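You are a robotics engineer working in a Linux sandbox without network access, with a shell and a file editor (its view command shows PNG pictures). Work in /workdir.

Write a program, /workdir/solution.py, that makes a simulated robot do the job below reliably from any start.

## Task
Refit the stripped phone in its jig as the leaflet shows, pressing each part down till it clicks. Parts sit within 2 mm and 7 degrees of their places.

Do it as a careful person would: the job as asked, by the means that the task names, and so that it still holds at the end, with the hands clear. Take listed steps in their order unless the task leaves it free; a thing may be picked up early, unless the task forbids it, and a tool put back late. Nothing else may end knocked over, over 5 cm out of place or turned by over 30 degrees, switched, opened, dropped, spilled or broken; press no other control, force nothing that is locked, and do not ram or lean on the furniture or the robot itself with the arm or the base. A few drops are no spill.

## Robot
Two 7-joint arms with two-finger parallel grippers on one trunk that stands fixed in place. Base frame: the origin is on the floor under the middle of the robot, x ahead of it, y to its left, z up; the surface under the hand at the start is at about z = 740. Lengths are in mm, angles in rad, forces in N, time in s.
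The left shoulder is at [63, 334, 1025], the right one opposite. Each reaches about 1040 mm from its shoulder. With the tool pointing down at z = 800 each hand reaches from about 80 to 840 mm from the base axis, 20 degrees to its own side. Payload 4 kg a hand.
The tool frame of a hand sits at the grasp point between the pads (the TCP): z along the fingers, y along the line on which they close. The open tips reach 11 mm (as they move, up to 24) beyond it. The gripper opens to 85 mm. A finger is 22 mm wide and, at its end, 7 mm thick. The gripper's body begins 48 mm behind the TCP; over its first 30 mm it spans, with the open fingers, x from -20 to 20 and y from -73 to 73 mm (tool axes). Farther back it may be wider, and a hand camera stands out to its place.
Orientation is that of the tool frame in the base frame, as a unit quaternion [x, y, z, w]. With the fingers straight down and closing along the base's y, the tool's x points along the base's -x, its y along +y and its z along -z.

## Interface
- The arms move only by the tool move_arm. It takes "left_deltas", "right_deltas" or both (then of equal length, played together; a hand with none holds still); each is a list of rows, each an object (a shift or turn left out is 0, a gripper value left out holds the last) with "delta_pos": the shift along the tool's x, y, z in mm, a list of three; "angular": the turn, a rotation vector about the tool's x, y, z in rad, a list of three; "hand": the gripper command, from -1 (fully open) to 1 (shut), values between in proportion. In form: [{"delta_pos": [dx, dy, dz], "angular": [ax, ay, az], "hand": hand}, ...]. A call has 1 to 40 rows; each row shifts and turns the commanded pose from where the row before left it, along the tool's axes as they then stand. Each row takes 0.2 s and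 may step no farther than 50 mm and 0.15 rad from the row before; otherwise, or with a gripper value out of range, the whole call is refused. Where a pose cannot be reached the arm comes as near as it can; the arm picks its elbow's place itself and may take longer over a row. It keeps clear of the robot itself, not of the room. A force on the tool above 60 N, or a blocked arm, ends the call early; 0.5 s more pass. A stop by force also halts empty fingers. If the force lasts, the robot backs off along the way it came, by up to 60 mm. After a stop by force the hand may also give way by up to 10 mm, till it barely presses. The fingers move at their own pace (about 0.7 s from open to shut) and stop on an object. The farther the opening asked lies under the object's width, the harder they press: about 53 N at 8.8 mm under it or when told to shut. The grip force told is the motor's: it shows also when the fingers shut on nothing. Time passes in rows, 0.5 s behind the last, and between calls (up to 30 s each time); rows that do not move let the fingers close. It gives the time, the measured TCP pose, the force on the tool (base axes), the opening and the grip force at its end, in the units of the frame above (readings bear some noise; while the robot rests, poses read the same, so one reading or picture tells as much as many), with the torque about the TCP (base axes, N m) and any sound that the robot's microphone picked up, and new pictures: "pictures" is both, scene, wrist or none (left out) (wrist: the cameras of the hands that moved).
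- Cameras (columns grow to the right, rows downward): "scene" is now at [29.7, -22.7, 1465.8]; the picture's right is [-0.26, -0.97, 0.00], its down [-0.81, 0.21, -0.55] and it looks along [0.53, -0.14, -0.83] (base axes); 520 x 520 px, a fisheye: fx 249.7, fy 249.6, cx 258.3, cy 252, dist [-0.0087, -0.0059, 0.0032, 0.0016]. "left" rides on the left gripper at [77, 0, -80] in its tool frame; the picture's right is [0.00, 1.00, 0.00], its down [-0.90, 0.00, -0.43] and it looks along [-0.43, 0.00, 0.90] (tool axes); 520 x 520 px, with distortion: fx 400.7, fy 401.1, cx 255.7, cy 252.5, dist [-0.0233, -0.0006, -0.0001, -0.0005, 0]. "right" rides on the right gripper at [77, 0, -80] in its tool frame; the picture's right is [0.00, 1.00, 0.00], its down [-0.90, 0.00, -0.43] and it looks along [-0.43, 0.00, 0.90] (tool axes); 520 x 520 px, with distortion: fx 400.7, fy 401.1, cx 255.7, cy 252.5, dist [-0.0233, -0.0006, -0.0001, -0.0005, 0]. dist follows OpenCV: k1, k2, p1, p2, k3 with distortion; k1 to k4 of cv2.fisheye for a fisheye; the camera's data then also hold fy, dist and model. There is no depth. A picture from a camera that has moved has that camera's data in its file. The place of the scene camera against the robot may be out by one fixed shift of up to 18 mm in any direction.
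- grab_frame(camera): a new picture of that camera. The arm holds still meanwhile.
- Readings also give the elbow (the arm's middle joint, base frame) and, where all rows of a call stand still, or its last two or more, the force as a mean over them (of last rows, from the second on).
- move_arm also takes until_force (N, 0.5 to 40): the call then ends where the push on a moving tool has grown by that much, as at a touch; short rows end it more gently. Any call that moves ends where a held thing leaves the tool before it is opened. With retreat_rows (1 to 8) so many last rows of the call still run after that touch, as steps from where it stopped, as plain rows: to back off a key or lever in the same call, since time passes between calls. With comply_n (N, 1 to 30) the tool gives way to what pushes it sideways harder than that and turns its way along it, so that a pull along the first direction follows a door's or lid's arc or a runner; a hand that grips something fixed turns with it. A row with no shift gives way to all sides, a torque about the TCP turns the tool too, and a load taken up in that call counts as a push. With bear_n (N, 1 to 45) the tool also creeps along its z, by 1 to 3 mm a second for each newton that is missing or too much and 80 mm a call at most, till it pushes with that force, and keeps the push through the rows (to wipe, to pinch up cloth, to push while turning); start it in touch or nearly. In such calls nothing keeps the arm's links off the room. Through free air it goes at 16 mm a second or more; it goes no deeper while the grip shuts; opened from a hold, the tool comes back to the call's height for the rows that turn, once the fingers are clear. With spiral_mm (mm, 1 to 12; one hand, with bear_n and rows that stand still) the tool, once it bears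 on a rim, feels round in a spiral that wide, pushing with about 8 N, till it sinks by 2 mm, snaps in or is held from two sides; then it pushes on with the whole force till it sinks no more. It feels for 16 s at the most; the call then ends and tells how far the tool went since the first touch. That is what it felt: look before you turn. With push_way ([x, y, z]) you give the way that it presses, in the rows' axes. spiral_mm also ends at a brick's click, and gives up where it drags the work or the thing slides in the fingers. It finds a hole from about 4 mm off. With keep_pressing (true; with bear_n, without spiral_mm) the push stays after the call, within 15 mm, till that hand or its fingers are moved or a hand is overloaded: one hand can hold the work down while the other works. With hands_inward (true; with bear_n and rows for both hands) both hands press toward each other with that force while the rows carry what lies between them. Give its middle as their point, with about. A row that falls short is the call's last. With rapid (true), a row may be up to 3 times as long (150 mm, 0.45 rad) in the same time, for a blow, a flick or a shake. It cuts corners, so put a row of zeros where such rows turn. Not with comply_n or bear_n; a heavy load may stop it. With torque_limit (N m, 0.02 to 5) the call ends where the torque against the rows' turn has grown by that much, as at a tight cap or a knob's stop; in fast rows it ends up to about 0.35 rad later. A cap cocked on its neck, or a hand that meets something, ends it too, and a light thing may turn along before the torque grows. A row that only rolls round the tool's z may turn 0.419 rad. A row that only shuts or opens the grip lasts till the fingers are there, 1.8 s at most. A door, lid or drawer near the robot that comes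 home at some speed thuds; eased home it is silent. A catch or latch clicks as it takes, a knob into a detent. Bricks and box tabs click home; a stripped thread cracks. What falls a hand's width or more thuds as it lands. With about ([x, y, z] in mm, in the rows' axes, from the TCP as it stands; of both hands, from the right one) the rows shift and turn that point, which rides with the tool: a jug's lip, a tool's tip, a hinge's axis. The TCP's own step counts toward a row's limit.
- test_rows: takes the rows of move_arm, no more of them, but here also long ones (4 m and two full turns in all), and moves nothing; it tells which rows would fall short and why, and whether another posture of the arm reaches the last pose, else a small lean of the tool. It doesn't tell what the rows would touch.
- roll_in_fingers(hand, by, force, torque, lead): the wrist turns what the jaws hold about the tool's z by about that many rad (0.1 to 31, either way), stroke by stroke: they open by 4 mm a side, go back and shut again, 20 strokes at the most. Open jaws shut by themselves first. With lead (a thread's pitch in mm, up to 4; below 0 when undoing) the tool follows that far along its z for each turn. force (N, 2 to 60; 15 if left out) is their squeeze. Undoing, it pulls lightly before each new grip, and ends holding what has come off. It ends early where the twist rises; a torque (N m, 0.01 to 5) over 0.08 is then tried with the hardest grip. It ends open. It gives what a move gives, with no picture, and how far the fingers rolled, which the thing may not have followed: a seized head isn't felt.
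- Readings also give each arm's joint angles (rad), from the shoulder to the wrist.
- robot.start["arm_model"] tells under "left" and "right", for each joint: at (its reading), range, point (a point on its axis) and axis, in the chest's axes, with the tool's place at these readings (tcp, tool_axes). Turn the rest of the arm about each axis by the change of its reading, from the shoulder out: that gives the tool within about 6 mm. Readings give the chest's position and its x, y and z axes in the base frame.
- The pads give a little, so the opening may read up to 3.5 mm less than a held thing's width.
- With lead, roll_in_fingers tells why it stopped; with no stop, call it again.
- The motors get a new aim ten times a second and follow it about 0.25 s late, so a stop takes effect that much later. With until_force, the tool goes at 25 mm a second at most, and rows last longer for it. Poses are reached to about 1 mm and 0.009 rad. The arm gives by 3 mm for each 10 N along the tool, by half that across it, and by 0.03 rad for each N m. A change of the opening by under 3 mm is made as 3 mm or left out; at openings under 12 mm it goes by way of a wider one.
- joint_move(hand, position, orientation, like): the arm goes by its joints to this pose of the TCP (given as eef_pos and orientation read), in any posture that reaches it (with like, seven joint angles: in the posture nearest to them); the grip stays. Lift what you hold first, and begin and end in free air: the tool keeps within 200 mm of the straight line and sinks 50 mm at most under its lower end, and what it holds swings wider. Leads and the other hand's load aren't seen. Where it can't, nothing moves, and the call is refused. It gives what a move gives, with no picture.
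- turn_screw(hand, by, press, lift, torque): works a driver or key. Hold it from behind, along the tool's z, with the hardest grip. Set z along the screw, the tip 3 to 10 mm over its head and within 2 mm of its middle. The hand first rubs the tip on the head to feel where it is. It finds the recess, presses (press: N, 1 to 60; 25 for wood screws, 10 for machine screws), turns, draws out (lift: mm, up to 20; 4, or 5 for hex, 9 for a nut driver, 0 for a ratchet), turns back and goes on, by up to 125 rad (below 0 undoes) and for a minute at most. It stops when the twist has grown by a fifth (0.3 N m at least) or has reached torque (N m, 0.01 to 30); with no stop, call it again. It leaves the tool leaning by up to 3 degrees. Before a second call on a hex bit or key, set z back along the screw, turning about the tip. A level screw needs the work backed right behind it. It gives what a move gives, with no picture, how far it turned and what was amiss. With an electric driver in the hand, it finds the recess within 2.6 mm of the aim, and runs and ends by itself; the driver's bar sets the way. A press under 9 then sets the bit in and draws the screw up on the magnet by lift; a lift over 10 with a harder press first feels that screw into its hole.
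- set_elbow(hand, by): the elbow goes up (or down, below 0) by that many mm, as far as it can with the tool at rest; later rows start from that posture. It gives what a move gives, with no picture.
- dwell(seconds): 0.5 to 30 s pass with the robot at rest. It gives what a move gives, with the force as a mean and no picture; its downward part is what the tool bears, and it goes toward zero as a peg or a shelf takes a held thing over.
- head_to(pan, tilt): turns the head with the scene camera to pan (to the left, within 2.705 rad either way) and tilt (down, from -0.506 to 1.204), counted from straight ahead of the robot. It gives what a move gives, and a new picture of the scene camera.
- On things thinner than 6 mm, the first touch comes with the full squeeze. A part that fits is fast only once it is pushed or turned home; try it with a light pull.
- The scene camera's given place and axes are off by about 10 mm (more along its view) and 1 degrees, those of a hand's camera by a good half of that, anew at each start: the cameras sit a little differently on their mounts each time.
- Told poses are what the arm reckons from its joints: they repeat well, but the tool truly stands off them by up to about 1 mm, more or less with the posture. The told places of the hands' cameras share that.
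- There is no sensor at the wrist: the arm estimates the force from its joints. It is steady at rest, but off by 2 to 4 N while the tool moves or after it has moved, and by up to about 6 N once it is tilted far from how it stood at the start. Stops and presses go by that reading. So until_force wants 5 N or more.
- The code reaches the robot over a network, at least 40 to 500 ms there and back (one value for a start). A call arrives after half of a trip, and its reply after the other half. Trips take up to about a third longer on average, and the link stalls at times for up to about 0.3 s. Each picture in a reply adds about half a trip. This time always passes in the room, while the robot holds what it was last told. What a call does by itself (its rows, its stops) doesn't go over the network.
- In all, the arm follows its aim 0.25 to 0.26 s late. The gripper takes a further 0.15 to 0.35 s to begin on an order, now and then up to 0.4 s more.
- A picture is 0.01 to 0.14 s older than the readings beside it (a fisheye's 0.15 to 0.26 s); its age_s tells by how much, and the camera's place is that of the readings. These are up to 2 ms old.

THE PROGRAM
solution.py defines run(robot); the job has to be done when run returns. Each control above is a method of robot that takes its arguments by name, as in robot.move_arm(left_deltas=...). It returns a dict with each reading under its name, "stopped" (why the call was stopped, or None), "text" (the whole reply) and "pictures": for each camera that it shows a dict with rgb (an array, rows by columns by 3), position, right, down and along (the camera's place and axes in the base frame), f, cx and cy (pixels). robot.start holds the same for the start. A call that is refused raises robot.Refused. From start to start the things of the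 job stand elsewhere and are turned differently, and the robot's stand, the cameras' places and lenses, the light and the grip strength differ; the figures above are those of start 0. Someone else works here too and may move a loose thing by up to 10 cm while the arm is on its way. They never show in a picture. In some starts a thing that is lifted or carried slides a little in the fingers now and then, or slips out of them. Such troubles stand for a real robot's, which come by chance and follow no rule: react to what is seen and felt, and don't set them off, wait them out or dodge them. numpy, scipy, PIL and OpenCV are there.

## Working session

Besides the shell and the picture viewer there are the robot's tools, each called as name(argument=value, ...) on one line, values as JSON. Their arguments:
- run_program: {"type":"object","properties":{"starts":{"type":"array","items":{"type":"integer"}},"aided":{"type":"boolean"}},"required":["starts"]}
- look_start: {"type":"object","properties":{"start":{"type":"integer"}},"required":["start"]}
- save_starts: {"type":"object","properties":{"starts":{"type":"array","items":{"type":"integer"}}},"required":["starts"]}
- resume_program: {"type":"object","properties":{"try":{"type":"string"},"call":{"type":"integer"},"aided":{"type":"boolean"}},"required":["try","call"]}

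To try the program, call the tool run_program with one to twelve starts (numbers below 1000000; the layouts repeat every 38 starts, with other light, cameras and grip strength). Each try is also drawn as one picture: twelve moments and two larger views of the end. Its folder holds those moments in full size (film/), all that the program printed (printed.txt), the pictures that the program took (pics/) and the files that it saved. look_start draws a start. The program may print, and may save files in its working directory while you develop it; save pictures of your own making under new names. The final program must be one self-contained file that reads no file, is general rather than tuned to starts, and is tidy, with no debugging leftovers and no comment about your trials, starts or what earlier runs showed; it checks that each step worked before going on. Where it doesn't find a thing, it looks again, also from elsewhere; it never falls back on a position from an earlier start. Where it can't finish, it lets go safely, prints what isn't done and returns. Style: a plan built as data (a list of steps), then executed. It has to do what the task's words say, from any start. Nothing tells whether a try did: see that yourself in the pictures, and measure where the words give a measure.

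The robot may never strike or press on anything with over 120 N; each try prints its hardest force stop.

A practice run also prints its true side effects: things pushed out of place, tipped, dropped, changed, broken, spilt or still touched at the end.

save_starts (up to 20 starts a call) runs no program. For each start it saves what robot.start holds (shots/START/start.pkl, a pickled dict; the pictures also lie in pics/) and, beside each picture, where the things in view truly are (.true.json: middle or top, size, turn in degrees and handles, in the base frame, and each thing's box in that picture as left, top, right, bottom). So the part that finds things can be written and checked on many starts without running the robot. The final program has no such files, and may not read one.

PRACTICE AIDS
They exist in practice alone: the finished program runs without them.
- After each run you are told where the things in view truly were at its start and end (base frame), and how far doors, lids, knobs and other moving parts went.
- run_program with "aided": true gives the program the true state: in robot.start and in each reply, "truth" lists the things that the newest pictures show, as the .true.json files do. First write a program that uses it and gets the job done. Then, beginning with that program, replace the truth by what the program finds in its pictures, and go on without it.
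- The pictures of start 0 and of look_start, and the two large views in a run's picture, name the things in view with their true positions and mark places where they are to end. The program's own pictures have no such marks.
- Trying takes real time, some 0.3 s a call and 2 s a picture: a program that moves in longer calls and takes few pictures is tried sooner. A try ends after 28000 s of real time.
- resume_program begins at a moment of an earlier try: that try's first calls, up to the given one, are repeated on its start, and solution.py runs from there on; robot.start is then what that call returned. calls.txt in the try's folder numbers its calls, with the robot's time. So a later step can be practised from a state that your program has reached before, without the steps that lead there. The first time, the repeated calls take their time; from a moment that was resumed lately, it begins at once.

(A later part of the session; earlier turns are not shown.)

```bash
cd /workdir; cat dev/src/00_head.py dev/src/17_plan.py dev/src/30_arm.py dev/src/40_moves.py
```

```text
"""Refit the stripped phone in its jig, part by part, in the leaflet's order.

Every thing is known by a small model made of coloured blocks.  The hand cameras
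are calibrated on the phone and on the fingers, a survey finds the parts, and each
one is measured from close by, picked, measured again in the fingers against its
pocket, set in and pressed till it clicks.  Parts that lie askew, upside down or
too far out are first laid flat on a free spot of the mat.
Lengths are in mm, angles in rad, forces in N; poses are 4 x 4 matrices.
"""
import math
from collections import namedtuple
from functools import cached_property, lru_cache
from itertools import pairwise, product

import cv2
import numpy as np
from scipy.spatial.transform import Rotation

PI = math.pi
UP = np.array([0.0, 0.0, 1.0])


# ---------------------------------------------------------------- poses

def pose(shift=(0, 0, 0), turn=(0, 0, 0)):
    """The pose with this shift and this rotation vector."""
    result = np.eye(4)
    result[:3, :3] = cv2.Rodrigues(np.array(turn, float))[0]
    result[:3, 3] = shift
    return result


def flat(x, y, z, yaw=0.0):
    return pose((x, y, z), (0, 0, yaw))


def nudge(values):
    """A small change of pose, given as three shifts and three turns."""
    return pose(values[:3], values[3:6])


def inverse(frame):
    return np.linalg.inv(frame)


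def carry(frame, points):
    return np.asarray(points, float) @ frame[:3, :3].T + frame[:3, 3]


def raised(frame, height):
    return pose(height * UP) @ frame


def turn_of(frame):
    return Rotation.from_matrix(frame[:3, :3]).as_rotvec()


def yaw_of(frame):
    return math.atan2(frame[1, 0], frame[0, 0])


def tilt_of(frame):
    return math.acos(np.clip(frame[2, 2], -1, 1))


def wrap(angle, period=2 * PI):
    return (angle + period / 2) % period - period / 2


def norm(vectors):
    return np.linalg.norm(vectors, axis=-1)


# ---------------------------------------------------------------- the plan

# Two opposite faces to hold a part by: turned about its z from closing along its y, they lie 'width' apart,
# are 'length' long about 'middle' and span the heights 'low' to 'high'.
Grip = namedtuple("Grip", "turn middle length width low high")
# Where to press, in the part's frame, and how far the fingers stand apart for it.
Press = namedtuple("Press", "x y opening")
# The seat is where the part's foot ends, in the phone's frame; 'drop' is from how high it may be let go there,
# and 'play' is how far off it may lie for a press to take it home.
Step = namedtuple("Step", "name shape seat grips presses drop play", defaults=[[Press(0, 0, 0)], 1.2, 1.5])

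PLAN = [
    Step("small camera", SMALL_CAMERA, (-43, 22, 0), [Grip(0, 0, 11.8, 11.8, 0, 4.8)]),
    Step("large camera", LARGE_CAMERA, (-60, 22, 0), [Grip(0, 0, 14.5, 14.5, 0, 5.6)]),
    Step("buzzer", BUZZER, (60, 3, 0), [Grip(0, 0, 17.8, 8.8, 0, 4.8), Grip(PI / 2, 0, 8.8, 17.8, 0, 4.8)]),
    Step("earpiece", EARPIECE, (-70.5, -13, 0), [Grip(0, 0, 6.9, 17.8, 0, 4.8), Grip(PI / 2, 0, 17.8, 6.9, 0, 4.8)]),
    Step("main board", MAIN_BOARD, (-45.5, -15, 0), [Grip(0, -8.7, 16.8, 34.5, 0.3, 4.3)], [Press(-3.5, 0, 0)]),
    Step("camera clamp", CLAMP, (-52.2, 22, 2.3), [Grip(0, 0, 33.7, 17.4, 0, 5.2), Grip(PI / 2, 0, 4.5, 47.2, 0, 5.2)],
         [Press(0, 0, 8)]),
    Step("speaker", SPEAKER, (60, 21.5, 0), [Grip(PI / 2, 0, 19.8, 23.8, 0, 5.4), Grip(0, 0, 23.8, 19.8, 0, 5.4)]),
    Step("charging board", CHARGING_BOARD, (60, -19, 0), [Grip(0, 7.2, 10.9, 25.4, 0.4, 4.2)], [Press(4, 0, 0)], drop=3.8),
    Step("battery", BATTERY, (9, 0, 0), [Grip(0, 0, 63.3, 53.6, 0, 5), Grip(PI / 2, 0, 53.6, 63.3, 0, 5)],
         [Press(0, 0, 0), Press(18, 0, 0), Press(-18, 0, 0)], play=1.8),
    Step("ribbon", RIBBON, (10, -19, 1.6), [Grip(0, -44.1, 6.8, 11.8, -0.5, 4.4)], drop=2.5, play=0.75),
    Step("plug guard", PLUG_GUARD, (-34.2, -19, 1.9), [Grip(0, 0, 11, 18.5, 0, 5.2), Grip(PI / 2, 0, 18.5, 11, 0, 5.2)], drop=2.5),
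]
# Parts that are easy to tell, or may lie over others, are looked for first.
SEARCH_ORDER = [RIBBON, BATTERY, MAIN_BOARD, CLAMP, SPEAKER, CHARGING_BOARD, LARGE_CAMERA, SMALL_CAMERA, EARPIECE,
                BUZZER, PLUG_GUARD]

PROUD = 1.1       # how far a part that is set in stands above its seat till it is pressed
CLEAR = 14.0      # the height over the phone's floor at which the hand and its load travel
STAGE = np.array([510.0, 0.0])     # parts are laid down as near to this place as may be: both arms reach it well
PRESS_FORCES = (18, 24, 30, 35, 40, 44, 47)
MOST_MOVES, MOST_SEARCHES = 30, 4     # for one part
# ---------------------------------------------------------------- the arms

UPPER_ARM, FOREARM, WRIST = 421.0, 314.0, (0, 0, -310)
STIFFNESS = (3.0, 3.0, 1.3)     # the force for each mm by which the aim lies beyond a tool that bears on something


class Trouble(Exception):
    """A step that did not go as it should."""


def pointing(yaw, lean=(0, 0), at=(0, 0, 0)):
    """The tool with its fingers down, turned about the vertical and then leant about a level axis."""
    return pose(at, (*lean, 0)) @ flat(0, 0, 0, yaw) @ np.diag([-1.0, 1.0, -1.0, 1.0])


def bearing(tool):
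    """The yaw and the lean that 'pointing' needs to give this tool."""
    slant = max(math.hypot(*tool[:2, 2]), 1e-9)
    lean = np.array([tool[1, 2], -tool[0, 2]]) * math.atan2(slant, -tool[2, 2]) / slant
    return math.atan2(tool[1, 0] + tool[0, 1], tool[0, 0] - tool[1, 1]) + PI, lean


class Arm:
    def __init__(self, robot, side, sounds):
        self.robot, self.side, self.sign = robot, side, 1 if side == "right" else -1
        self.shoulder = np.add(robot.start["chest position"], (60, -330 * self.sign, 0))
        self.camera, self.sounds = Camera(), sounds
        self.read(robot.start)
        self.aim = self.tool

    def read(self, reply):
        self.tool = pose(reply[self.side + "_eef_pos"], Rotation.from_quat(reply[self.side + "_orientation"]).as_rotvec())
        self.opening, self.squeeze = reply[self.side + "_opening"], reply[self.side + "_grip_force"]
        self.joints, self.force = reply[self.side + "_joint angles"], np.array(reply[self.side + "_contact_force"])
        self.listen(reply)

    def listen(self, reply):
        for line in reply["text"].splitlines():
            if line.startswith("heard:"):
                self.sounds += [sound for sound in line[6:].replace(",", " ").split() if sound in ("snap", "pop")]

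    def wrist(self, tool):
        """How far the wrist stands from the shoulder, in which direction, and how far it has to roll."""
        offset = carry(tool, WRIST) - self.shoulder
        azimuth = math.atan2(offset[1], offset[0])
        return norm(offset), azimuth, wrap(bearing(tool)[0] - azimuth - PI)

    def reaches(self, tool):
        """Whether the arm gets to a pose with its elbow up and its wrist well bent."""
        distance, azimuth, roll = self.wrist(tool)
        if not (250 < distance < 728 and abs(roll) < 2.75):
            return False
        rise = math.asin((carry(tool, WRIST)[2] - self.shoulder[2]) / distance)
        forearm = rise - math.acos((FOREARM ** 2 + distance ** 2 - UPPER_ARM ** 2) / (2 * FOREARM * distance))
        fingers = math.atan2(tool[2, 2], tool[0, 2] * math.cos(azimuth) + tool[1, 2] * math.sin(azimuth))
        return 0.25 < forearm - fingers < 1.9

    @property
    def strayed(self):
        """Whether the elbow has crept sideways, as it does in the course of many moves."""
        return not 0.05 < self.joints[2] + 0.2 * self.sign * self.wrist(self.tool)[2] < 0.9

    def path(self, start, goal, step=45.0):
        """Poses on the straight way between two poses; the wrist rolls within its range."""
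        ends = [np.r_[tool[:3, 3], sum(self.wrist(tool)[1:]) + PI, bearing(tool)[1]] for tool in (start, goal)]
        change = ends[1] - ends[0]
        count = max(1, math.ceil(norm(change[:3]) / step), math.ceil(norm(change[3:]) / 0.13))
        return [pointing(p[3], p[4:], p[:3]) for p in np.linspace(*ends, count + 1)[1:]]

    def rows(self, goals, step):
        """The rows that take the aim through the poses in turn."""
        rows = []
        for goal in goals:
            for waypoint in self.path(self.aim, goal, step):
                change, self.aim = inverse(self.aim) @ waypoint, waypoint
                rows.append({"delta_pos": change[:3, 3].tolist(), "angular": turn_of(change).tolist()})
        return rows

    def play(self, rows, **guard):
        """Run the rows; gives why they ended early, if they did."""
        for first in range(0, len(rows), 40):
            reply = self.robot.move_arm(**{self.side + "_deltas": rows[first:first + 40]}, **guard)
            self.read(reply)
            if reply["stopped"] or "out of reach" in reply["text"]:
                self.aim = self.tool
                return reply["stopped"] or "out of reach"
        return None

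    def move(self, goal, step=45.0):
        """Go to a pose through free air."""
        stop = self.play(self.rows([goal], step) + [{}] * 2)
        if stop:
            raise Trouble(f"the {self.side} arm: {stop}")
        miss = inverse(self.aim) @ self.tool
        self.aim = self.aim @ pose(0.4 * miss[:3, 3], 0.4 * turn_of(miss))

    def settle(self, goal, within=(0.5, 0.5, 1.5)):
        """Go to a pose, and anew from a little higher while the arm comes to rest too far from it."""
        for attempt in range(4):
            if attempt or norm((self.aim - goal)[:3, 3]) < 3:
                self.move(raised(goal, 4))
            self.move(goal, step=15)
            if (abs(self.tool - goal)[:3, 3] < within).all():
                break

    def feel(self, force, *goals, step=1.6):
        """Go slowly through the poses till the push has grown by the force; gives whether it did."""
        return bool(self.play(self.rows(goals, step), until_force=force))

    def bear(self, force):
        """Push straight down with about this force; the aim also yields sideways, as a slanting push jams a part."""
        shift = (self.force - force * UP) / STIFFNESS
        inward = (self.shoulder - self.aim[:3, 3]) * (1, 1, 0)
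        self.play(self.rows([pose(shift - 0.15 * shift[2] * inward / norm(inward)) @ self.aim], 4) + [{}] * 3)

    def grip(self, opening):
        self.play([{"hand": float(np.clip(1 - opening / 42.5, -1, 1))}])
        self.play([{}] * 2)

    @property
    def rest(self):
        return pointing(PI, at=self.shoulder + (340, 0, -55))

    def swing(self, goal):
        """Go to a pose high over the table by the joints, which puts the elbow up and a little inward."""
        self.read(self.robot.joint_move(
            hand=self.side, position=goal[:3, 3].tolist(), orientation=Rotation.from_matrix(goal[:3, :3]).as_quat().tolist(),
            like=[0.4, 0.3, 0.4, 1.9, 0, 0.8, 0]))
        self.aim = goal

    def look(self):
        reply = self.robot.grab_frame(camera=self.side)
        self.listen(reply)
        data = reply["pictures"][self.side]
        self.camera.drifts.append(data["position"] - carry(self.tool, CAMERA_MOUNT[:3, 3]))
        return Picture(data, self.camera, self.opening)


def viewing(eye, forward=0.0):
    """The tool pose that has its camera at the eye, looking down and by an angle forward."""
    return pose(eye, (0, -forward, 0)) @ flat(0, 0, 0, PI / 2) @ np.diag([-1.0, 1.0, -1.0, 1.0]) @ inverse(CAMERA_MOUNT)
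# ---------------------------------------------------------------- choosing moves

# A move begins with the tool at a pose and the fingers at an opening.  Its kind is "seat" or "aside" (take the part,
# which then is 'held' so in the tool, and put it in its pocket or, at that 'pitch', on the mat), "drag" or "push"
# (slide it by the 'shift' with shut fingers on it or behind it), "press" or "look".
Move = namedtuple("Move", "cost kind step arm tool opening grip held pitch shift", defaults=[None] * 4)

PITCHES = (0, 0.1, 0.2, 0.35, 0.5, 0.65, 0.8, -0.1, -0.2, -0.35, -0.5, -0.65)     # above 0 the camera swings up
STEEP_PITCHES = (1.0, 1.25, -0.8, -1.05)     # only for laying a part down so that it turns over
COMPASS = np.arange(24) * PI / 12


@lru_cache(maxsize=None)
def pitched(yaw, pitch):
    return pointing(yaw) @ pose(turn=(0, pitch, 0))


def finger_ends(opening, pitch, inset):
    """Takes a frame at the fingers' ends, near their lower corner if they are pitched, to the tool's."""
    return pose(((11 - inset) * np.clip(pitch / 0.2, -1, 1), 0, -tip_depth(opening)))


def grasps(step, place, relief, pitches, bold):
    """All ways (cost, tool, opening, grip, held) to take a part with the hand clear; bold ones get little of the part."""
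    for turn, grip in product(range(step.shape.symmetry), step.grips):
        part = place @ flat(0, 0, 0, turn * 2 * PI / step.shape.symmetry)
        frame = part @ flat(grip.middle, 0, (grip.low + grip.high) / 2, grip.turn)
        spread = np.mgrid[-0.475:0.5:0.05, -0.5:0.6, -0.475:0.5:0.05].transpose(2, 1, 3, 0).reshape(2, -1, 3)
        faces = carry(frame, spread * (grip.length, grip.width, grip.high - grip.low))
        slope, yaw = math.asin(np.clip(frame[2, 1], -1, 1)), math.atan2(frame[1, 1], frame[0, 1]) - PI / 2
        if abs(slope) > 0.6:
            continue
        depth = tip_depth(grip.width)
        tips = [[(x, y * grip.width, depth) for x in (-11, 11)] for y in (-0.5, 0.5)]
        enough = min(30.0, grip.length * (grip.high - grip.low - 2.1))
        plays, margin, least = ((6, 3), 0.2, 2.0) if bold else ((9, 5), 0.6, min(8.0, 0.6 * enough))
        rolls = (0, slope / 2, slope) if abs(slope) > 0.07 else (0, 0.07, -0.07) if grip.width < 13 and len(pitches) > 1 else (0,)
        for roll, flip, pitch, slide in product(rolls, (0, PI), pitches, (0, -3, 3, -6, 6, -10, 10, -14, 14)):
            level = flat(*frame[:3, 3], yaw)
            tool = level @ pose((slide, 0, 0), (roll, 0, 0)) @ pitched(flip, pitch) @ finger_ends(grip.width, pitch, 4)
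            tool = raised(tool, (np.sort(faces[..., 2].min(1)) + margin - np.sort(carry(tool, tips)[..., 2].min(1))).min())
            squared = level @ pose(turn=(roll - slope, 0, 0)) @ inverse(level) @ part
            for play in plays:
                clear = raised(tool, max(0, relief.lift(carry(tool, hand_skin(grip.width, play))) + margin))
                x, _, z = carry(inverse(clear), faces).T
                area = ((abs(x) < 10) & (z < depth - 1.3)).mean(0).min() * grip.length * (grip.high - grip.low)
                if area > least:
                    cost = 3 * abs(pitch) + 6 * abs(roll - slope) + 0.08 * abs(slide) + 0.15 * (9 - play)
                    cost += 0.6 * (grip.width < 8) + 1.5 * (grip.length < 5) + 3 * max(0, 1 - area / enough)
                    yield cost + bold * (3 + 6 / area), clear, grip.width + play, grip, inverse(clear) @ squared


@lru_cache(maxsize=None)
def hand_bottom(opening, pitch):
    """The height of the hand's lowest point, counted from the TCP."""
    return carry(pitched(0, pitch), hand_skin(opening, 0))[:, 2].min()


def laying(shape, grip, held, overturned):
    """The pitch at which to lay a held part down so that it comes to lie flat or, if overturned, at least on its side.

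    Gives what speaks against it, and the pitch."""
    falls_back = PI / 2 + math.atan2(shape.height, shape.size[int(grip.turn != 0)]) - 0.2
    options = []
    for pitch in PITCHES + STEEP_PITCHES:
        place = pitched(0, pitch) @ held
        heights, tilt = carry(place, shape.solids.vertices)[..., 2], tilt_of(place)
        cost = 2 * abs(tilt - 1.2) + 14 * (tilt > falls_back) if overturned else 6 * tilt + 0.1 * np.ptp(heights)
        options.append((cost + abs(pitch) + 0.25 * max(0, heights.min() - hand_bottom(grip.width, pitch)), pitch))
    return min(options)


def effort(arm, tool):
    """The cost of getting the arm to a pose: infinite out of reach."""
    if not (arm.reaches(tool) and arm.reaches(raised(tool, 35))):
        return math.inf
    distance, _, roll = arm.wrist(tool)
    return max(0, distance - 660) / 80 + 3 * max(0, abs(roll) - 2.1) ** 2 + max(0, 330 - distance) / 80


def detour(arm, tool):
    """A small cost that keeps the choice with the arm and the posture of the last look."""
    return 0.4 * (norm(arm.aim[:3, 3] - tool[:3, 3]) > 150) + 0.4 * min(1, 3 * norm(turn_of(inverse(arm.aim) @ tool)))


def taking_moves(bench, arms, step, place, relief, pitches=PITCHES, bold=False):
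    """The possible moves that take a part from that place to its seat or, dearer, lay it down nearer and flatter."""
    for cost, tool, opening, grip, held in grasps(step, place, relief, pitches, bold):
        costs = {arm: cost + effort(arm, tool) for arm in arms}
        if min(costs.values()) == math.inf:
            continue
        at_seat = raised(bench.seat(step), PROUD) @ inverse(held)
        drop = relief.lift(carry(at_seat, hand_skin(grip.width, 4))) + 0.3
        swing = abs(wrap(yaw_of(tool @ held) - yaw_of(bench.phone)))
        righting, pitch = laying(step.shape, grip, held, tilt_of(place) > 2.2)
        for arm, cost in costs.items():
            move = Move(cost + detour(arm, tool), "aside", step, arm, tool, opening, grip, held, pitch)
            yield move._replace(cost=move.cost + 4 + righting)
            if tilt_of(place) < 0.07 and drop < step.drop and grip.length > 5 and not bold:
                yield move._replace(kind="seat", cost=move.cost + effort(arm, at_seat) + 0.5 * max(drop, 0) + 0.3 * swing)


def free_ways(bench, shape, place):
    """Level directions, each with how far a part can go in it before it meets anything new."""
    things, body = bench.supports + bench.others(shape), carry(place, shape.solids.skin(3))
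    body[:, 2] = np.maximum(body[:, 2] + 0.5, body[:, 2].min() + 1.5)
    for angle in COMPASS:
        way, met = np.array([math.cos(angle), math.sin(angle), 0]), math.inf
        for length in range(0, 170, 5):
            before, met = met, sum(other.solids.hold(carry(inverse(frame), body + length * way)).sum() for other, frame in things)
            if met > before:
                break
        yield way, length - 5


def slides(bench, arms, step, place, ends):
    """The possible moves that shift a part to one of the ends (cost, shift), with shut fingers on it or behind it."""
    shape, skin = step.shape, hand_skin(0, 0)
    own, relief = Relief([(shape, place)], -math.inf), bench.relief(without=[shape])
    floor = carry(place, shape.solids.vertices)[..., 2].min()
    level = floor + 1.4 * bench.over_phone(place)     # the phone's floor has low ribs
    top = carry(place, (step.grips[0].middle, 0, shape.height * (tilt_of(place) < 1.2)))

    def track(tool, shift):
        """How far the hand has to rise to be clear of other things all along the shift."""
        return max(relief.lift(carry(pose(share * shift) @ tool, skin)) for share in np.linspace(0, 1, int(norm(shift) / 8) + 2))

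    for yaw, pitch in product(COMPASS, PITCHES[:7]) if ends else []:
        ends_at = pitched(yaw, pitch) @ finger_ends(0, 4 * pitch, 0)
        on_top = raised(pose(top) @ ends_at, own.lift(carry(pose(top) @ ends_at, skin)))
        for cost, shift in ends if any(arm.reaches(on_top) for arm in arms) else []:
            way, heading, ways = shift / norm(shift), math.atan2(shift[1], shift[0]), []
            if floor < bench.table + 1 and track(on_top, shift) < -2.5:
                ways.append((0.5 + (abs(math.sin(tilt_of(place))) > 0.07) + 3 * (shape is RIBBON), "drag", on_top, shift))
            for side in (0, -4, 4) if abs(wrap(yaw - heading, PI / 2)) < 0.1 else []:
                behind = (pose(carry(flat(*top[:2], level + 1, heading), (-back, side, 0))) @ ends_at for back in range(8, 150, 2))
                tool = pose(-2 * way) @ next((tool for tool in behind if own.lift(carry(tool, skin)) < 0), on_top)
                rise = max(0, track(tool, shift + 4 * way) + 1)
                bite = max(own.lift(carry(pose(length * way + rise * UP) @ tool, skin)) for length in (6, 12))
                if bite > 1.8 and relief.lift(carry(tool, skin)) < rise and (rise < 1 or norm(shift) < 35):
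                    ways.append((0.05 * abs(side) + 2 / bite, "push", raised(tool, rise), shift + 4 * way))
            for (extra, kind, tool, stroke), arm in product(ways, arms):
                reach = max(effort(arm, tool), effort(arm, pose(stroke) @ tool))
                yield Move(cost + extra + reach + detour(arm, tool) + pitch, kind, step, arm, tool, 35, shift=stroke)


def sliding_moves(bench, arms, step, limit):
    """The possible moves, cheaper than the limit, that slide a part into the open, where it is easy to take."""
    shape, relief = step.shape, bench.relief(without=[step.shape])
    place = lying = raised(bench.loose[shape], -bench.gap(shape, bench.loose[shape]))
    floor, things, ends = carry(place, shape.solids.vertices)[..., 2].min(), bench.supports + bench.others(shape), []
    if 0.07 < tilt_of(place) < 1.2:
        lying = flat(*place[:2, 3], floor, yaw_of(place))
    ideal = cost_of(taking_moves(bench, arms, step, pose((*(STAGE - place[:2, 3]), 0)) @ lying, Relief([], floor), (0,)))
    for way, free in free_ways(bench, shape, place) if ideal + 3 < limit else []:
        for length in (length for length in (15, 30, 50, 75, 100, 130, 160) if length <= free):
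            end = pose(length * way) @ lying
            if abs(bench.underlay(shape, end, things, product((-4, 4), repeat=2))[1] - floor).max() < 1:
                cost = cost_of(taking_moves(bench, arms, step, end, relief, (0,)))
                if cost + 3 < limit:
                    ends.append((2.5 + cost + length / 80, length * way))
                if cost < ideal + 0.5:
                    break
    return slides(bench, arms, step, place, sorted(ends, key=lambda end: end[0])[:12])


def nudging_moves(bench, arms, step, cost):
    """The possible moves that shift a part a little, best downhill and into the open, so that it comes to lie otherwise."""
    place = bench.loose[step.shape]
    downhill = max((side * axis for side in (-1, 1) for axis in place[:3, :3].T), key=lambda axis: axis[2])
    return slides(bench, arms, step, place, [(cost + 1 - downhill @ way - min(free, 30) / 60, 10 * way)
                                             for way, free in free_ways(bench, step.shape, place) if free >= 5])


def clearing_moves(bench, arms, step, tried):
    """The possible moves that lay a part's neighbour aside; dear ones unless the part can then be taken."""
    place = bench.loose[step.shape]
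    for other in PLAN:
        where = bench.loose.get(other.shape)
        room = math.inf if other is step or where is None else norm((where - place)[:2, 3]) - other.shape.size.max() / 2
        if room < 50:
            then = cost_of(taking_moves(bench, arms, step, place, bench.relief(without=[step.shape, other.shape])), tried)
            extra = then - 1.5 if then < math.inf or room > 30 else 5 + room / 10
            for move in taking_moves(bench, arms, other, where, bench.relief(without=[other.shape])):
                if move.kind == "aside":
                    yield move._replace(cost=move.cost + extra)


def pressing_moves(bench, arms, step, press):
    """The possible ways to put the fingers' ends on a part that lies at its seat, and on nothing beside it."""
    spot = bench.seat(step) @ flat(press.x, press.y, step.shape.height, step.grips[0].turn)
    relief, skin = bench.relief(without=[step.shape]), hand_skin(press.opening, 0)
    for arm, flip, pitch, slide in product(arms, (0, PI), PITCHES, (0, -3.5, 3.5)):
        tool = spot @ pose((slide, 0, 0)) @ pitched(flip, pitch) @ finger_ends(press.opening, 4 * pitch, 0)
        cost = effort(arm, tool) + detour(arm, tool) + 8 * abs(pitch) + abs(slide) * (0.3 if pitch else 0.03)
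        yield Move(cost + 3 * max(0, relief.lift(carry(tool, skin))), "press", step, arm, raised(tool, PROUD), step.grips[0].width + 9)


def looking_moves(bench, arms, step):
    """The possible poses from which to look at a part for which there is no other move yet."""
    place, relief = bench.loose[step.shape], bench.relief()
    for arm, yaw, pitch, up in product(arms, COMPASS[::2], PITCHES[:7], (30, 60)):
        tool = pose(place[:3, 3] + up * UP) @ pitched(yaw, pitch) @ finger_ends(45, 0, 0)
        if relief.lift(carry(tool, hand_skin(45, 0))) < -3:
            yield Move(effort(arm, tool) + detour(arm, tool) + pitch + up / 100, "look", step, arm, tool, 45)


def akin(one, other):
    """Whether two moves do the same sort of thing to the same part at about the same place."""
    same = one.step is other.step and (one.kind == other.kind or bool(one.grip and other.grip))
    return same and norm((one.tool - other.tool)[:3, 3]) < 30


def alike(one, other):
    """Whether two moves put the same arm to the same part in about the same posture."""
    change = inverse(one.tool) @ other.tool
    return one.step is other.step and one.arm is other.arm and norm(change[:3, 3]) < 25 and norm(turn_of(change)) < 0.3


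def cheapest(moves, tried=()):
    """The best of the moves; those akin to one that has been tried count as dearer, the more so in its posture."""
    best = None
    for move in sorted((move for move in moves if move.cost < math.inf), key=lambda move: move.cost):
        if best is None or move.cost < best.cost:
            cost = move.cost + sum(1.5 + alike(move, old) for old in tried if akin(move, old))
            best = move._replace(cost=cost) if best is None or cost < best.cost else best
    return best


def cost_of(moves, tried=()):
    best = cheapest(moves, tried)
    return best.cost if best else math.inf
```

```bash
cd /workdir; cat dev/src/27_bench.py; cat dev/x_rib.py; cat dev/dbg.py
```

```text
# ---------------------------------------------------------------- the table and what lies on it

class Relief:
    """The heights of things on the table, each grown by a millimetre."""
    CELL, CORNER, CELLS = 0.5, np.array([200.0, -600.0]), (1900, 2400)

    def __init__(self, things, table):
        self.table, self.heights = table, np.full(self.CELLS, table, np.float32)
        boxes = [box for shape, place in things
                 for box in carry(place, (shape.solids.diced if abs(place[2, 2]) < 0.998 else shape.solids).vertices)]
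        for box in sorted(boxes, key=lambda box: box[:, 2].max()):
            outline = cv2.convexHull(np.ascontiguousarray(self.cells(box)[:, ::-1]))
            cv2.fillConvexPoly(self.heights, outline, float(box[:, 2].max()))
        self.heights = cv2.dilate(self.heights, cv2.getStructuringElement(cv2.MORPH_ELLIPSE, (5, 5)))

    def cells(self, points):
        return np.clip((points[..., :2] - self.CORNER) / self.CELL + 0.5, 0, np.subtract(self.CELLS, 1)).astype(np.int32)

    def lift(self, points):
        """How far the points have to rise to be clear of everything."""
        cells = self.cells(points)
        return float((self.heights[cells[..., 0], cells[..., 1]] - points[..., 2]).max())

    def free_spots(self, radius):
        """Places in front of the robot with bare mat for that radius around them."""
        room = cv2.distanceTransform((self.heights <= self.table + 0.5).astype(np.uint8), cv2.DIST_L2, 3) * self.CELL
        spots = np.mgrid[400:721:10.0, -400:401:10.0].reshape(2, -1).T
        return spots[room[tuple(self.cells(spots).T)] > radius]


class Bench:
    """What is known of the things on the table."""

    def __init__(self, phone):
        self.phone, self.table = phone, phone[2, 3] - 20
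        self.room, self.stands, self.loose, self.leads, self.fitted = None, {}, {}, {}, []
        self.missed = {step.shape: [] for step in PLAN}     # where a close look did not show the part

    def seat(self, step):
        return self.phone @ pose(step.seat)

    def fitted_near(self, step):
        """The fitted parts, the nearest to a part's seat first."""
        return sorted(self.fitted, key=lambda other: math.dist(other.seat, step.seat) - other.shape.size.max() / 2)

    @property
    def cover(self):
        """The things that may hide a part, as (shape, pose)."""
        leaflet = [(shape, place) for shape, place in self.stands.items() if shape is LEAFLET]
        return leaflet + list(self.loose.items()) + [(step.shape, self.seat(step)) for step in self.fitted]

    @property
    def supports(self):
        return [(JIG, self.phone)] + list(self.stands.items())

    def relief(self, without=()):
        parts = [(shape, place) for shape, place in self.cover if shape not in (LEAFLET, *without)]
        return Relief(self.supports + parts, self.table)

    def others(self, shape):
        return [thing for thing in self.cover if thing[0] is not shape]

    def underlay(self, shape, place, things, shifts=((0, 0),)):
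        """Points of a part, shifted each way, and the height of the table or of the things at each."""
        points = np.concatenate([carry(place, shape.solids.skin(4)) + (x, y, 0) for x, y in shifts])
        heights = np.full(len(points), self.table)
        for other, frame in things:
            if other is not LEAFLET and norm((frame - place)[:2, 3]) < 200:
                heights = np.maximum(heights, frame[2, 3] + other.top(carry(inverse(frame), points)[:, :2])[1])
        return points, heights

    def gap(self, shape, place):
        """How far a part stands over the surface that it seems to lie on."""
        points, heights = self.underlay(shape, place, self.supports + [(step.shape, self.seat(step)) for step in self.fitted])
        return min(np.unique(points[:, 2].min() - heights), key=abs)

    def doubt(self, shape, place):
        """How much speaks against a part lying so: it may be sunk in, float, be overturned or lean on nothing."""
        slant = np.sort(abs(place[2, :3]))[1] > 1e-3
        if slant and norm(place[2, :2] * shape.size) < 2.5:
            return 1.0
        if any(step.shape is shape and (abs((self.seat(step) - place)[:3, 3]) < 4).all() for step in PLAN):
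            return 0.12 * (tilt_of(place) > 0.01)
        things = self.supports + self.others(shape)
        core = carry(place, shape.paint[0] * (1, 1, 0) + UP * shape.height * (0.35 if tilt_of(place) > 2 else 0.65))
        sunk = np.any([other.solids.hold(carry(inverse(frame), core)) for other, frame in things], 0)
        points, heights = self.underlay(shape, place, things, product((-2, 2), repeat=2))
        if (sunk | ~self.room.hold(core)).mean() > 0.4 or (points[:, 2] - heights).min() > 6:
            return 1.0
        return 0.12 * (tilt_of(place) > 1.2) + 0.22 * (self.gap(shape, place) > 3) + slant * (0.03 if np.ptp(heights) > 1 else 0.12)

    def chart_stands(self, pictures):
        """Find the mat's extent, the leaflet and the two boards."""
        chart = Chart(pictures, flat(680, 0, self.table + 2), (720, 1200), 3.0)
        mat = (chart.match("mat") > 0.5) & chart.seen
        x, y = (axis[mat.sum(index) > 0.25 * mat.sum(index).max()] for index, axis in enumerate(chart.axes))
        self.room = Boxes([(680 + x.min(), y.min(), self.table), (1200, y.max(), 1000)])
        self.stands = {}
        score, foot = chart.spot(LEAFLET_FOOT, yaws=np.arange(-0.6, 0.6, 0.012) - PI / 2)[0]
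        if score > 1.1:
            self.stands[LEAFLET] = flat(*foot[:2, 3], self.table, yaw_of(foot))
        for board in (GREY_BOARD, BEIGE_BOARD):
            score, place = chart.spot(board)[0]
            if score > 1.1:
                starts = [flat(*place[:2, 3], self.table, yaw_of(place) + turn) for turn in (0, PI)]
                finds = [fit_shape(pictures, board, start, [3, 3, 0.01, 1e-5, 1e-5, 0.05], self.cover) for start in starts]
                self.stands[board] = max(finds, key=lambda find: find.score + chart.spot(board, 1, [yaw_of(find.place)])[0][0]).place

    def chart_parts(self, pictures, shapes, screens=()):
        """List the likely places of these parts: first as lying flat, then those that are left as lying anyhow."""
        self.loose = {shape: place for shape, place in self.loose.items() if shape not in shapes}
        for anyhow in (False, True):
            sought = [shape for shape in SEARCH_ORDER if shape in shapes and shape not in self.loose]
            for shape, spots in self.spots(pictures, sought, screens).items():
                finds = self.sift(shape, spots, pictures if anyhow else [], [*self.cover, *screens])
                finds = distinct(sorted(finds, key=lambda find: -find.score))
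                self.leads[shape] = [find for find, least in zip(finds, (0.2, 0.3, 0.35)) if find.score > least]
                if anyhow or best_of(finds).score > SURE:
                    self.next_lead(shape)

    def spots(self, pictures, shapes, screens):
        """For each part, the places (score, pose, picture) that look most like it, but for those behind screens."""
        spots = {shape: [] for shape in shapes}
        for picture in pictures if shapes else []:
            frame, level = picture.frame, self.table + 10
            middle = frame[:3, 3] + frame[:3, 2] * (level - frame[2, 3]) / frame[2, 2]
            fine, coarse = (Chart([picture], flat(middle[0] + 20, middle[1], level), (380, 360), cell, [*self.cover, *screens])
                            for cell in (1.25, 2.5))
            for shape in shapes:
                spots[shape] += [(*spot, picture) for spot in (coarse if shape.size.max() > 25 else fine).spot(shape, 6)]
        return spots

    def sift(self, shape, spots, pictures, cover):
        """Fit the part to the best spots; while no fit is sure, measure it there and at the pedestals in the pictures."""
        def doubt(place):
            return self.doubt(shape, place) + sum(0.2 * (norm((place - empty)[:2, 3]) < 12) for empty in self.missed[shape])

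        finds = []
        for _, place, picture in sorted(spots, key=lambda spot: -spot[0]):
            if len(finds) < 50 and likeness(picture, shape, place, cover)[1] > 0.35:
                ray = place[:3, 3] - picture.frame[:3, 3]
                place = pose(-ray * (place[2, 3] - self.underlay(shape, place, self.supports)[1].max()) / ray[2]) @ place
                score, place = fit_shape([picture], shape, place, [2, 2, 0.01, 1e-5, 1e-5, 0.1], cover, (4, 3, 2, 1.5))
                finds += [Find(score - doubt(place), place)] if doubt(place) < 1 else []
        props = [Find(0, frame @ flat(*piece.outline.mean(0), piece.high - 3))
                 for board, frame in self.stands.items() if board is not LEAFLET for piece in board.pieces[1:]]
        for _, place in distinct(finds)[:8] + props:
            if best_of(finds).score < SURE:
                views = sorted(pictures, key=lambda picture: norm((picture.frame - place)[:3, 3]))
                views = [picture for picture in views if likeness(picture, shape, place, cover)[1] > 0.35][:2]
                finds += [measure(views, shape, place, cover, doubt)] if views else []
        return finds

    def next_lead(self, shape):
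        """Take the part to lie at the best place not yet looked at, if there is one."""
        self.loose.pop(shape, None)
        if self.leads[shape]:
            score, self.loose[shape] = self.leads[shape].pop(0)
            if score > SURE:
                self.leads[shape] = []

    def miss(self, shape):
        """Note that a part is not where it was taken to lie."""
        self.missed[shape].append(self.loose[shape])
        self.next_lead(shape)

    def release(self, shape, place):
        """Note a part as let go at this pose, from where it tips flat and sinks onto what is under it."""
        tip = wrap(tilt_of(place), PI)
        if 0.1 < abs(tip) < 1.35:
            foot = min(carry(place, shape.solids.vertices).reshape(-1, 3), key=lambda corner: corner[2])
            axis = np.cross(place[:3, 2], UP)
            place = pose(foot, axis / norm(axis) * tip) @ pose(-foot) @ place
        points, heights = self.underlay(shape, place, self.supports + self.others(shape))
        self.loose[shape] = raised(place, -max(0, (points[:, 2] - heights).min() - 2))

    def misfit(self, step, place):
        """How far a corner of a part, lying so, is off its seat along or across the phone."""
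        offset = inverse(self.seat(step)) @ place
        corners = np.c_[[step.shape.low, step.shape.high, *step.shape.high * [(1, -1), (-1, 1)]], np.zeros(4)]
        return abs(carry(flat(*offset[:3, 3], wrap(yaw_of(offset), 2 * PI / step.shape.symmetry)), corners) - corners)[:, :2].max()

    def track_phone(self, picture, cover):
        """The phone's pose, by its own edges and those of the fitted parts: it has some play in its jig."""
        things = [(PHONE, np.eye(4))] + [(step.shape, pose(step.seat)) for step in self.fitted]
        finds = [Find(0.3, self.phone)]
        for shift in ((0, 0), (-2.5, 0), (2.5, 0), (0, -2.5), (0, 2.5)):
            start = flat(*self.phone[:2, 3] + shift, self.table + 20, yaw_of(self.phone))
            frame = inverse(picture.frame) @ start
            values, _, share = adjust([(picture, shape) for shape, _ in things],
                                      lambda values: [frame @ nudge(values) @ seat for _, seat in things],
                                      [1.5, 1.5, 0.3, 1e-6, 1e-6, 0.015], (6, 4, 3, 2, 1.5), cover)
            finds.append(Find(share - 0.02 * any(shift), start @ nudge(values)))
        return best_of(finds).place

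    def track_boards(self, pictures, near):
        """Follow the board near a place in close pictures: the boards are light and may have been shifted."""
        for board, place in self.stands.items():
            if board is not LEAFLET and norm((place - near)[:2, 3]) < 150:
                shifts = [flat(x, y, 0) for x, y in product((0, -9, 9), repeat=2)]
                finds = [fit_shape(pictures, board, place @ shift, [3, 3, 0.01, 1e-5, 1e-5, 0.03], self.cover, (14, 9, 6, 4, 2.5, 2))
                         for shift in shifts]
                score, found = max(finds, key=lambda find: find.score - 0.005 * norm((find.place - place)[:2, 3]))
                if score > 0.25:
                    self.stands[board] = found

    def over_phone(self, place):
        return (abs(carry(inverse(self.phone), place[:3, 3])[:2]) < (80, 40)).all()

    def observe(self, shape, pictures):
        """Measure a loose part and its neighbours in close pictures; gives whether the part is there."""
        guess = self.loose[shape]
        if self.over_phone(guess):
            self.phone = self.track_phone(pictures[-1], self.cover)
            for picture in pictures[:-1]:
                picture.told = self.phone @ inverse(self.track_phone(picture, self.cover)) @ picture.told
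        else:
            self.track_boards(pictures, guess)
        score, place = measure(pictures, shape, guess, self.others(shape), lambda place: self.doubt(shape, place))
        if score < 0.35:
            return False
        gap = self.gap(shape, place)
        if abs(gap) < 2.7 and not self.over_phone(place):
            ray = place[:3, 3] - np.mean([picture.frame[:3, 3] for picture in pictures], 0)
            place = pose(-0.8 * gap * ray / ray[2]) @ place
        self.loose[shape], self.leads[shape], self.missed[shape] = place, [], []
        for other, where in list(self.loose.items()):
            if other is not shape and norm((where - place)[:2, 3]) < other.size.max() / 2 + 50:
                score, where = fit_shape(pictures, other, where, [2, 2, 0.3, 1e-3, 1e-3, 0.05], self.cover)
                if score > 0.4:
                    self.loose[other] = where
        return True

    def observe_held(self, shape, held, picture):
        """Measure how a part sits in the fingers, and the phone under it; gives a find of the part's pose in the tool."""
        tool = picture.frame @ picture.camera.fingers
        expected, size = tool @ held, shape.size.max() + 24
        chart = Chart([picture], expected @ pose(shape.face * UP), (size, size), max(0.5, size / 100))
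        spots = [spot for _, spot in chart.spot(shape, 2, np.arange(-1, 2) * 0.04)]
        finds = [fit_shape([picture], shape, start, [1, 1, 0.03, 0.01, 0.01, 0.05], self.cover) for start in [expected] + spots]
        score, place = max(finds, key=lambda find: find.score - 0.03 * norm((find.place - expected)[:3, 3]))
        place = place if score > 0.22 else expected
        self.phone = self.track_phone(picture, self.cover + [(shape, place)])
        return Find(score, inverse(tool) @ place)
# experiment: ways to set the ribbon in
import random
BY={s.name:s for s in PLAN}
def ENDS(b,p):
    o=inverse(b.seat(BY['ribbon']))@p; y=wrap(yaw_of(o),PI); return f"u {o[0,3]:.2f} near {o[1,3]-44*y:.2f} far {o[1,3]+44*y:.2f} z {o[2,3]:.2f}"
_set_in=Fitter.set_in
def _s(f,move,held):
    arm,step,b,mode=move.arm,move.step,f.bench,G.get('mode')
    if step.shape is not RIBBON or not mode: return _set_in(f,move,held)
    f.travel(arm,f.over(arm,b.seat(step)@inverse(held))); f.check_hold(arm,move.grip)
    held=b.observe_held(step.shape,held,arm.look()).place
    for attempt in range(2):
        goal=raised(b.seat(step),PROUD)@G['off']@inverse(held)
        if mode=='touch': arm.settle(raised(goal,6)); arm.feel(6,raised(goal,-8))
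        else:
            if attempt or 1: arm.move(raised(goal,5),step=15)
            arm.move(raised(goal,{'hover':1.0,'wide':1.0,'low':0.2}[mode]),step=2)
        f.check_hold(arm,move.grip)
        held=b.observe_held(step.shape,held,arm.look()).place
        say('RIB',mode,'down',attempt,ENDS(b,arm.tool@held),'F',arm.force,'miss',(arm.tool-goal)[:3,3])
        if b.misfit(step,arm.tool@held@inverse(G['off']))<0.5: break
    arm.grip(move.grip.width+(9 if mode=='wide' else 4))
    h=b.observe_held(step.shape,held,arm.look()).place
    say('RIB',mode,'open',0,ENDS(b,arm.tool@h))
    b.release(step.shape,arm.tool@held); f.load=f.load[:0]; f.rise(arm); raise Trouble('trial')
Fitter.set_in=_s
_rel=Bench.release
def _r(b,shape,place):
    if shape not in b.loose: _rel(b,shape,place)
Bench.release=_r
def _x(robot):
    g=random.Random(int(robot.start['pictures']['scene']['rgb'].sum()))
    f=Fitter(robot); f.begin(); b=f.bench
    for n in ('main board','charging board','battery'): f.fit(BY[n])
    st=BY['ribbon']; modes=['touch','hover','wide','low']; g.shuffle(modes); G['off']=np.eye(4)
    def best(): return cheapest(m for m in taking_moves(b,f.arms,st,b.loose[RIBBON],b.relief(without=[RIBBON])) if m.kind=='seat')
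    for k,mode in enumerate(modes*3+['hover',None]):
        m=best()
        if m is None or not f.inspect(m): break
        say('RIB',G.get('mode'),'rest',0,ENDS(b,b.loose[RIBBON]),TT(RIBBON)); G['mode']=mode
        if k==12:
            far=g.choice([-1,1])*g.uniform(.7,1.3); G['off']=flat(0,far/2,0,far/88)
        m=best()
        if mode is None or m is None or f.sounds.count('snap')-f.sounds.count('pop')>3: break
        f.make(m); f.tried=[]
    G['mode']=None
    if RIBBON in b.loose and b.misfit(st,b.loose[RIBBON])<1.8: f.make(cheapest(pressing_moves(b,f.arms,st,st.presses[0])))
    if st not in b.fitted: f.fit(st)
    f.fit(BY['plug guard']); f.park()
    for n in ('main board','ribbon link','plug guard','charging board'): t=G['T'][n]; say('RIB end',n,t['foot_top_z'],t['centre'],t['yaw'],t['tilt'])
    say('RIB sounds',f.sounds)
_run=_x
MOST_MOVES=10


# ================================================================ development wrapper
import pickle, time
np.set_printoptions(precision=2, suppress=True, linewidth=200)
TRUE={'small camera':'small camera','large camera':'large camera','buzzer':'buzzer motor','earpiece':'earpiece','main board':'main board','camera clamp':'camera clamp','speaker':'speaker box','charging board':'charging board','battery':'flat battery pack','ribbon':'ribbon link','plug guard':'plug guard'}
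STEP={s.shape:s for s in PLAN}; G={'n':0,'T':{},'log':[],'pic':0}
def say(*a): print(f"[{G['n']}]",*a)
def P(p): return f"({p[0,3]:.1f},{p[1,3]:.1f},{p[2,3]:.1f} y{math.degrees(yaw_of(p)):.1f} t{math.degrees(tilt_of(p)):.0f})"
def TT(shape):
    t=G['T'].get(TRUE[STEP[shape].name]); return '' if not t else f"true({t['centre'][0]:.0f},{t['centre'][1]:.0f},{t['foot_top_z'][0]:.0f} y{t['yaw']:.0f} t{t['tilt']:.0f})"
def REL(b,shape,p):
    o=inverse(b.seat(STEP[shape]))@p
    return f"rel({o[0,3]:.2f},{o[1,3]:.2f},{o[2,3]:.2f} y{math.degrees(wrap(yaw_of(o),2*PI/shape.symmetry)):.1f} t{math.degrees(tilt_of(o)):.1f})" if norm(o[:2,3])<25 else ''
class Spy:
    def __init__(s,r): s.r=r; s.start=r.start; s.Refused=r.Refused; s.note(r.start)
    def note(s,r):
        for t in r.get('truth') or []: G['T'][t['name']]=t
    def __getattr__(s,n):
        def f(**k):
            r=getattr(s.r,n)(**k); G['n']+=1; s.note(r); h=[l for l in r['text'].split('\n') if l.startswith('heard') or 'reach' in l]
            if h or (r.get('stopped') and 'until_force' not in k): say('   ',n,[x[:60] for x in h],'' if 'as much as was asked' in (r.get('stopped') or '') else r.get('stopped'))
            G['last']=r; return r
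        return f
def wrap_method(cls,name,after):
    old=getattr(cls,name)
    def new(*a,**k):
        r=old(*a,**k); after(r,*a,**k); return r
    setattr(cls,name,new)
def state(b): return dict(phone=b.phone,table=b.table,loose={STEP[k].name:v for k,v in b.loose.items()},fitted=[s.name for s in b.fitted],stands={['GREY_BOARD','BEIGE_BOARD','LEAFLET'][[GREY_BOARD,BEIGE_BOARD,LEAFLET].index(k)]:v for k,v in b.stands.items()})
def rec(kind,b,pics,**k): G['log'].append(dict(kind=kind,n=G['n'],state=state(b),truth=dict(G['T']),pics=[(p.data,p.camera.offset,p.camera.gain,list(p.camera.drifts[:12]),p.opening) for p in pics],**k))
_measure=measure
def measure(pictures,shape,guess,cover,doubt):
    r=_measure(pictures,shape,guess,cover,doubt)
    if G.get('close'): say('  measure',STEP[shape].name,f'{r.score:.2f}',*((P(r.place),TT(shape),REL(G['F'].bench,shape,r.place)) if r.place is not None else ()))
    return r
_obs=Bench.observe
def _o(b,shape,pics):
    rec('observe',b,pics,name=STEP[shape].name); G['close']=1
    was=dict(b.stands)
    try: return _obs(b,shape,pics)
    finally:
        G['close']=0
        for k in was:
            if norm((was[k]-b.stands[k])[:2,3])>3: say('  board moved',(b.stands[k]-was[k])[:2,3].round(1))
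Bench.observe=_o
_oh=Bench.observe_held
def _h(b,shape,held,pic):
    rec('held',b,[pic],name=STEP[shape].name,held=held); R=_oh(b,shape,held,pic); r=R.place; d=r@inverse(held)
    say(f'  held {R.score:.2f} shift',r[:3,3]-held[:3,3],'turn',np.degrees(turn_of(d)).round(1),'phone',P(b.phone),TT(shape),'misfit %.2f'%b.misfit(STEP[shape],G['F'].active.tool@r)); return R
Bench.observe_held=_h
_cp=Bench.chart_parts
def _c(b,pics,shapes,screens=()):
    rec('survey',b,pics,shapes=[STEP[s].name for s in shapes],screens=len(screens)); say('survey',len(pics),'pictures'); _cp(b,pics,shapes,screens)
Bench.chart_parts=_c
_nl=Bench.next_lead
def _n(b,shape):
    L=list(b.leads[shape]); _nl(b,shape); say('  lead',STEP[shape].name,P(L[0].place) if L else None,TT(shape),*[f'{l.score:.2f}' for l in L])
Bench.next_lead=_n
def _show(m): return 'none' if m is None else f"{m.step.name} {m.kind} {m.arm.side} cost {m.cost:.2f} open {m.opening:.0f}"+(f" w {m.grip.width} put {m.pitch}" if m.grip else '')+(f" by {m.shift[:2].round()}" if m.shift is not None else '')+f" lean {norm(bearing(m.tool)[1]):.2f} at {m.tool[:3,3].round(1)} yaw {wrap(bearing(m.tool)[0]):.2f}"
wrap_method(Fitter,'choose',lambda r,f,s:say(' choose',_show(r)))
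_make=Fitter.make
def _m(f,m): say('MAKE',m.step.name,m.kind); _make(f,m); say('  after',TT(m.step.shape),P(f.bench.loose[m.step.shape]) if m.step.shape in f.bench.loose else '')
Fitter.make=_m
wrap_method(Arm,'bear',lambda r,a,force:say(f'    bear F{force}',a.tool[:3,3].round(1),'F',a.force))
wrap_method(Arm,'feel',lambda r,a,force,*g,**k:say(f'    feel F{force}',r,'miss',(a.tool-g[-1])[:3,3],'z %.1f'%a.tool[2,3]))
_grip=Arm.grip
def _g(a,o):
    was=a.opening; _grip(a,o)
    if o>0 and (a.squeeze>3 or G.get('pick') and o<was-7): say(f'    grip {o:.1f} -> {a.opening} {a.squeeze}N z {a.tool[2,3]:.1f}')
Arm.grip=_g
_pick=Fitter.pick
def _p(f,m):
    G['pick']=1
    try: return _pick(f,m)
    finally: G['pick']=0
Fitter.pick=_p
_init=Fitter.__init__
def _i(f,r): _init(f,r); G['F']=f
Fitter.__init__=_i
wrap_method(Fitter,'begin',lambda r,f:pickle.dump((state(f.bench),[(a.camera.offset,a.camera.gain,a.camera.drifts[:12]) for a in f.arms]),open('begin.pkl','wb')))
_run=run
def run(robot):
    try: _run(Spy(robot))
    finally: pickle.dump(G['log'],open('log.pkl','wb')); print('END'+' '*3000)
```

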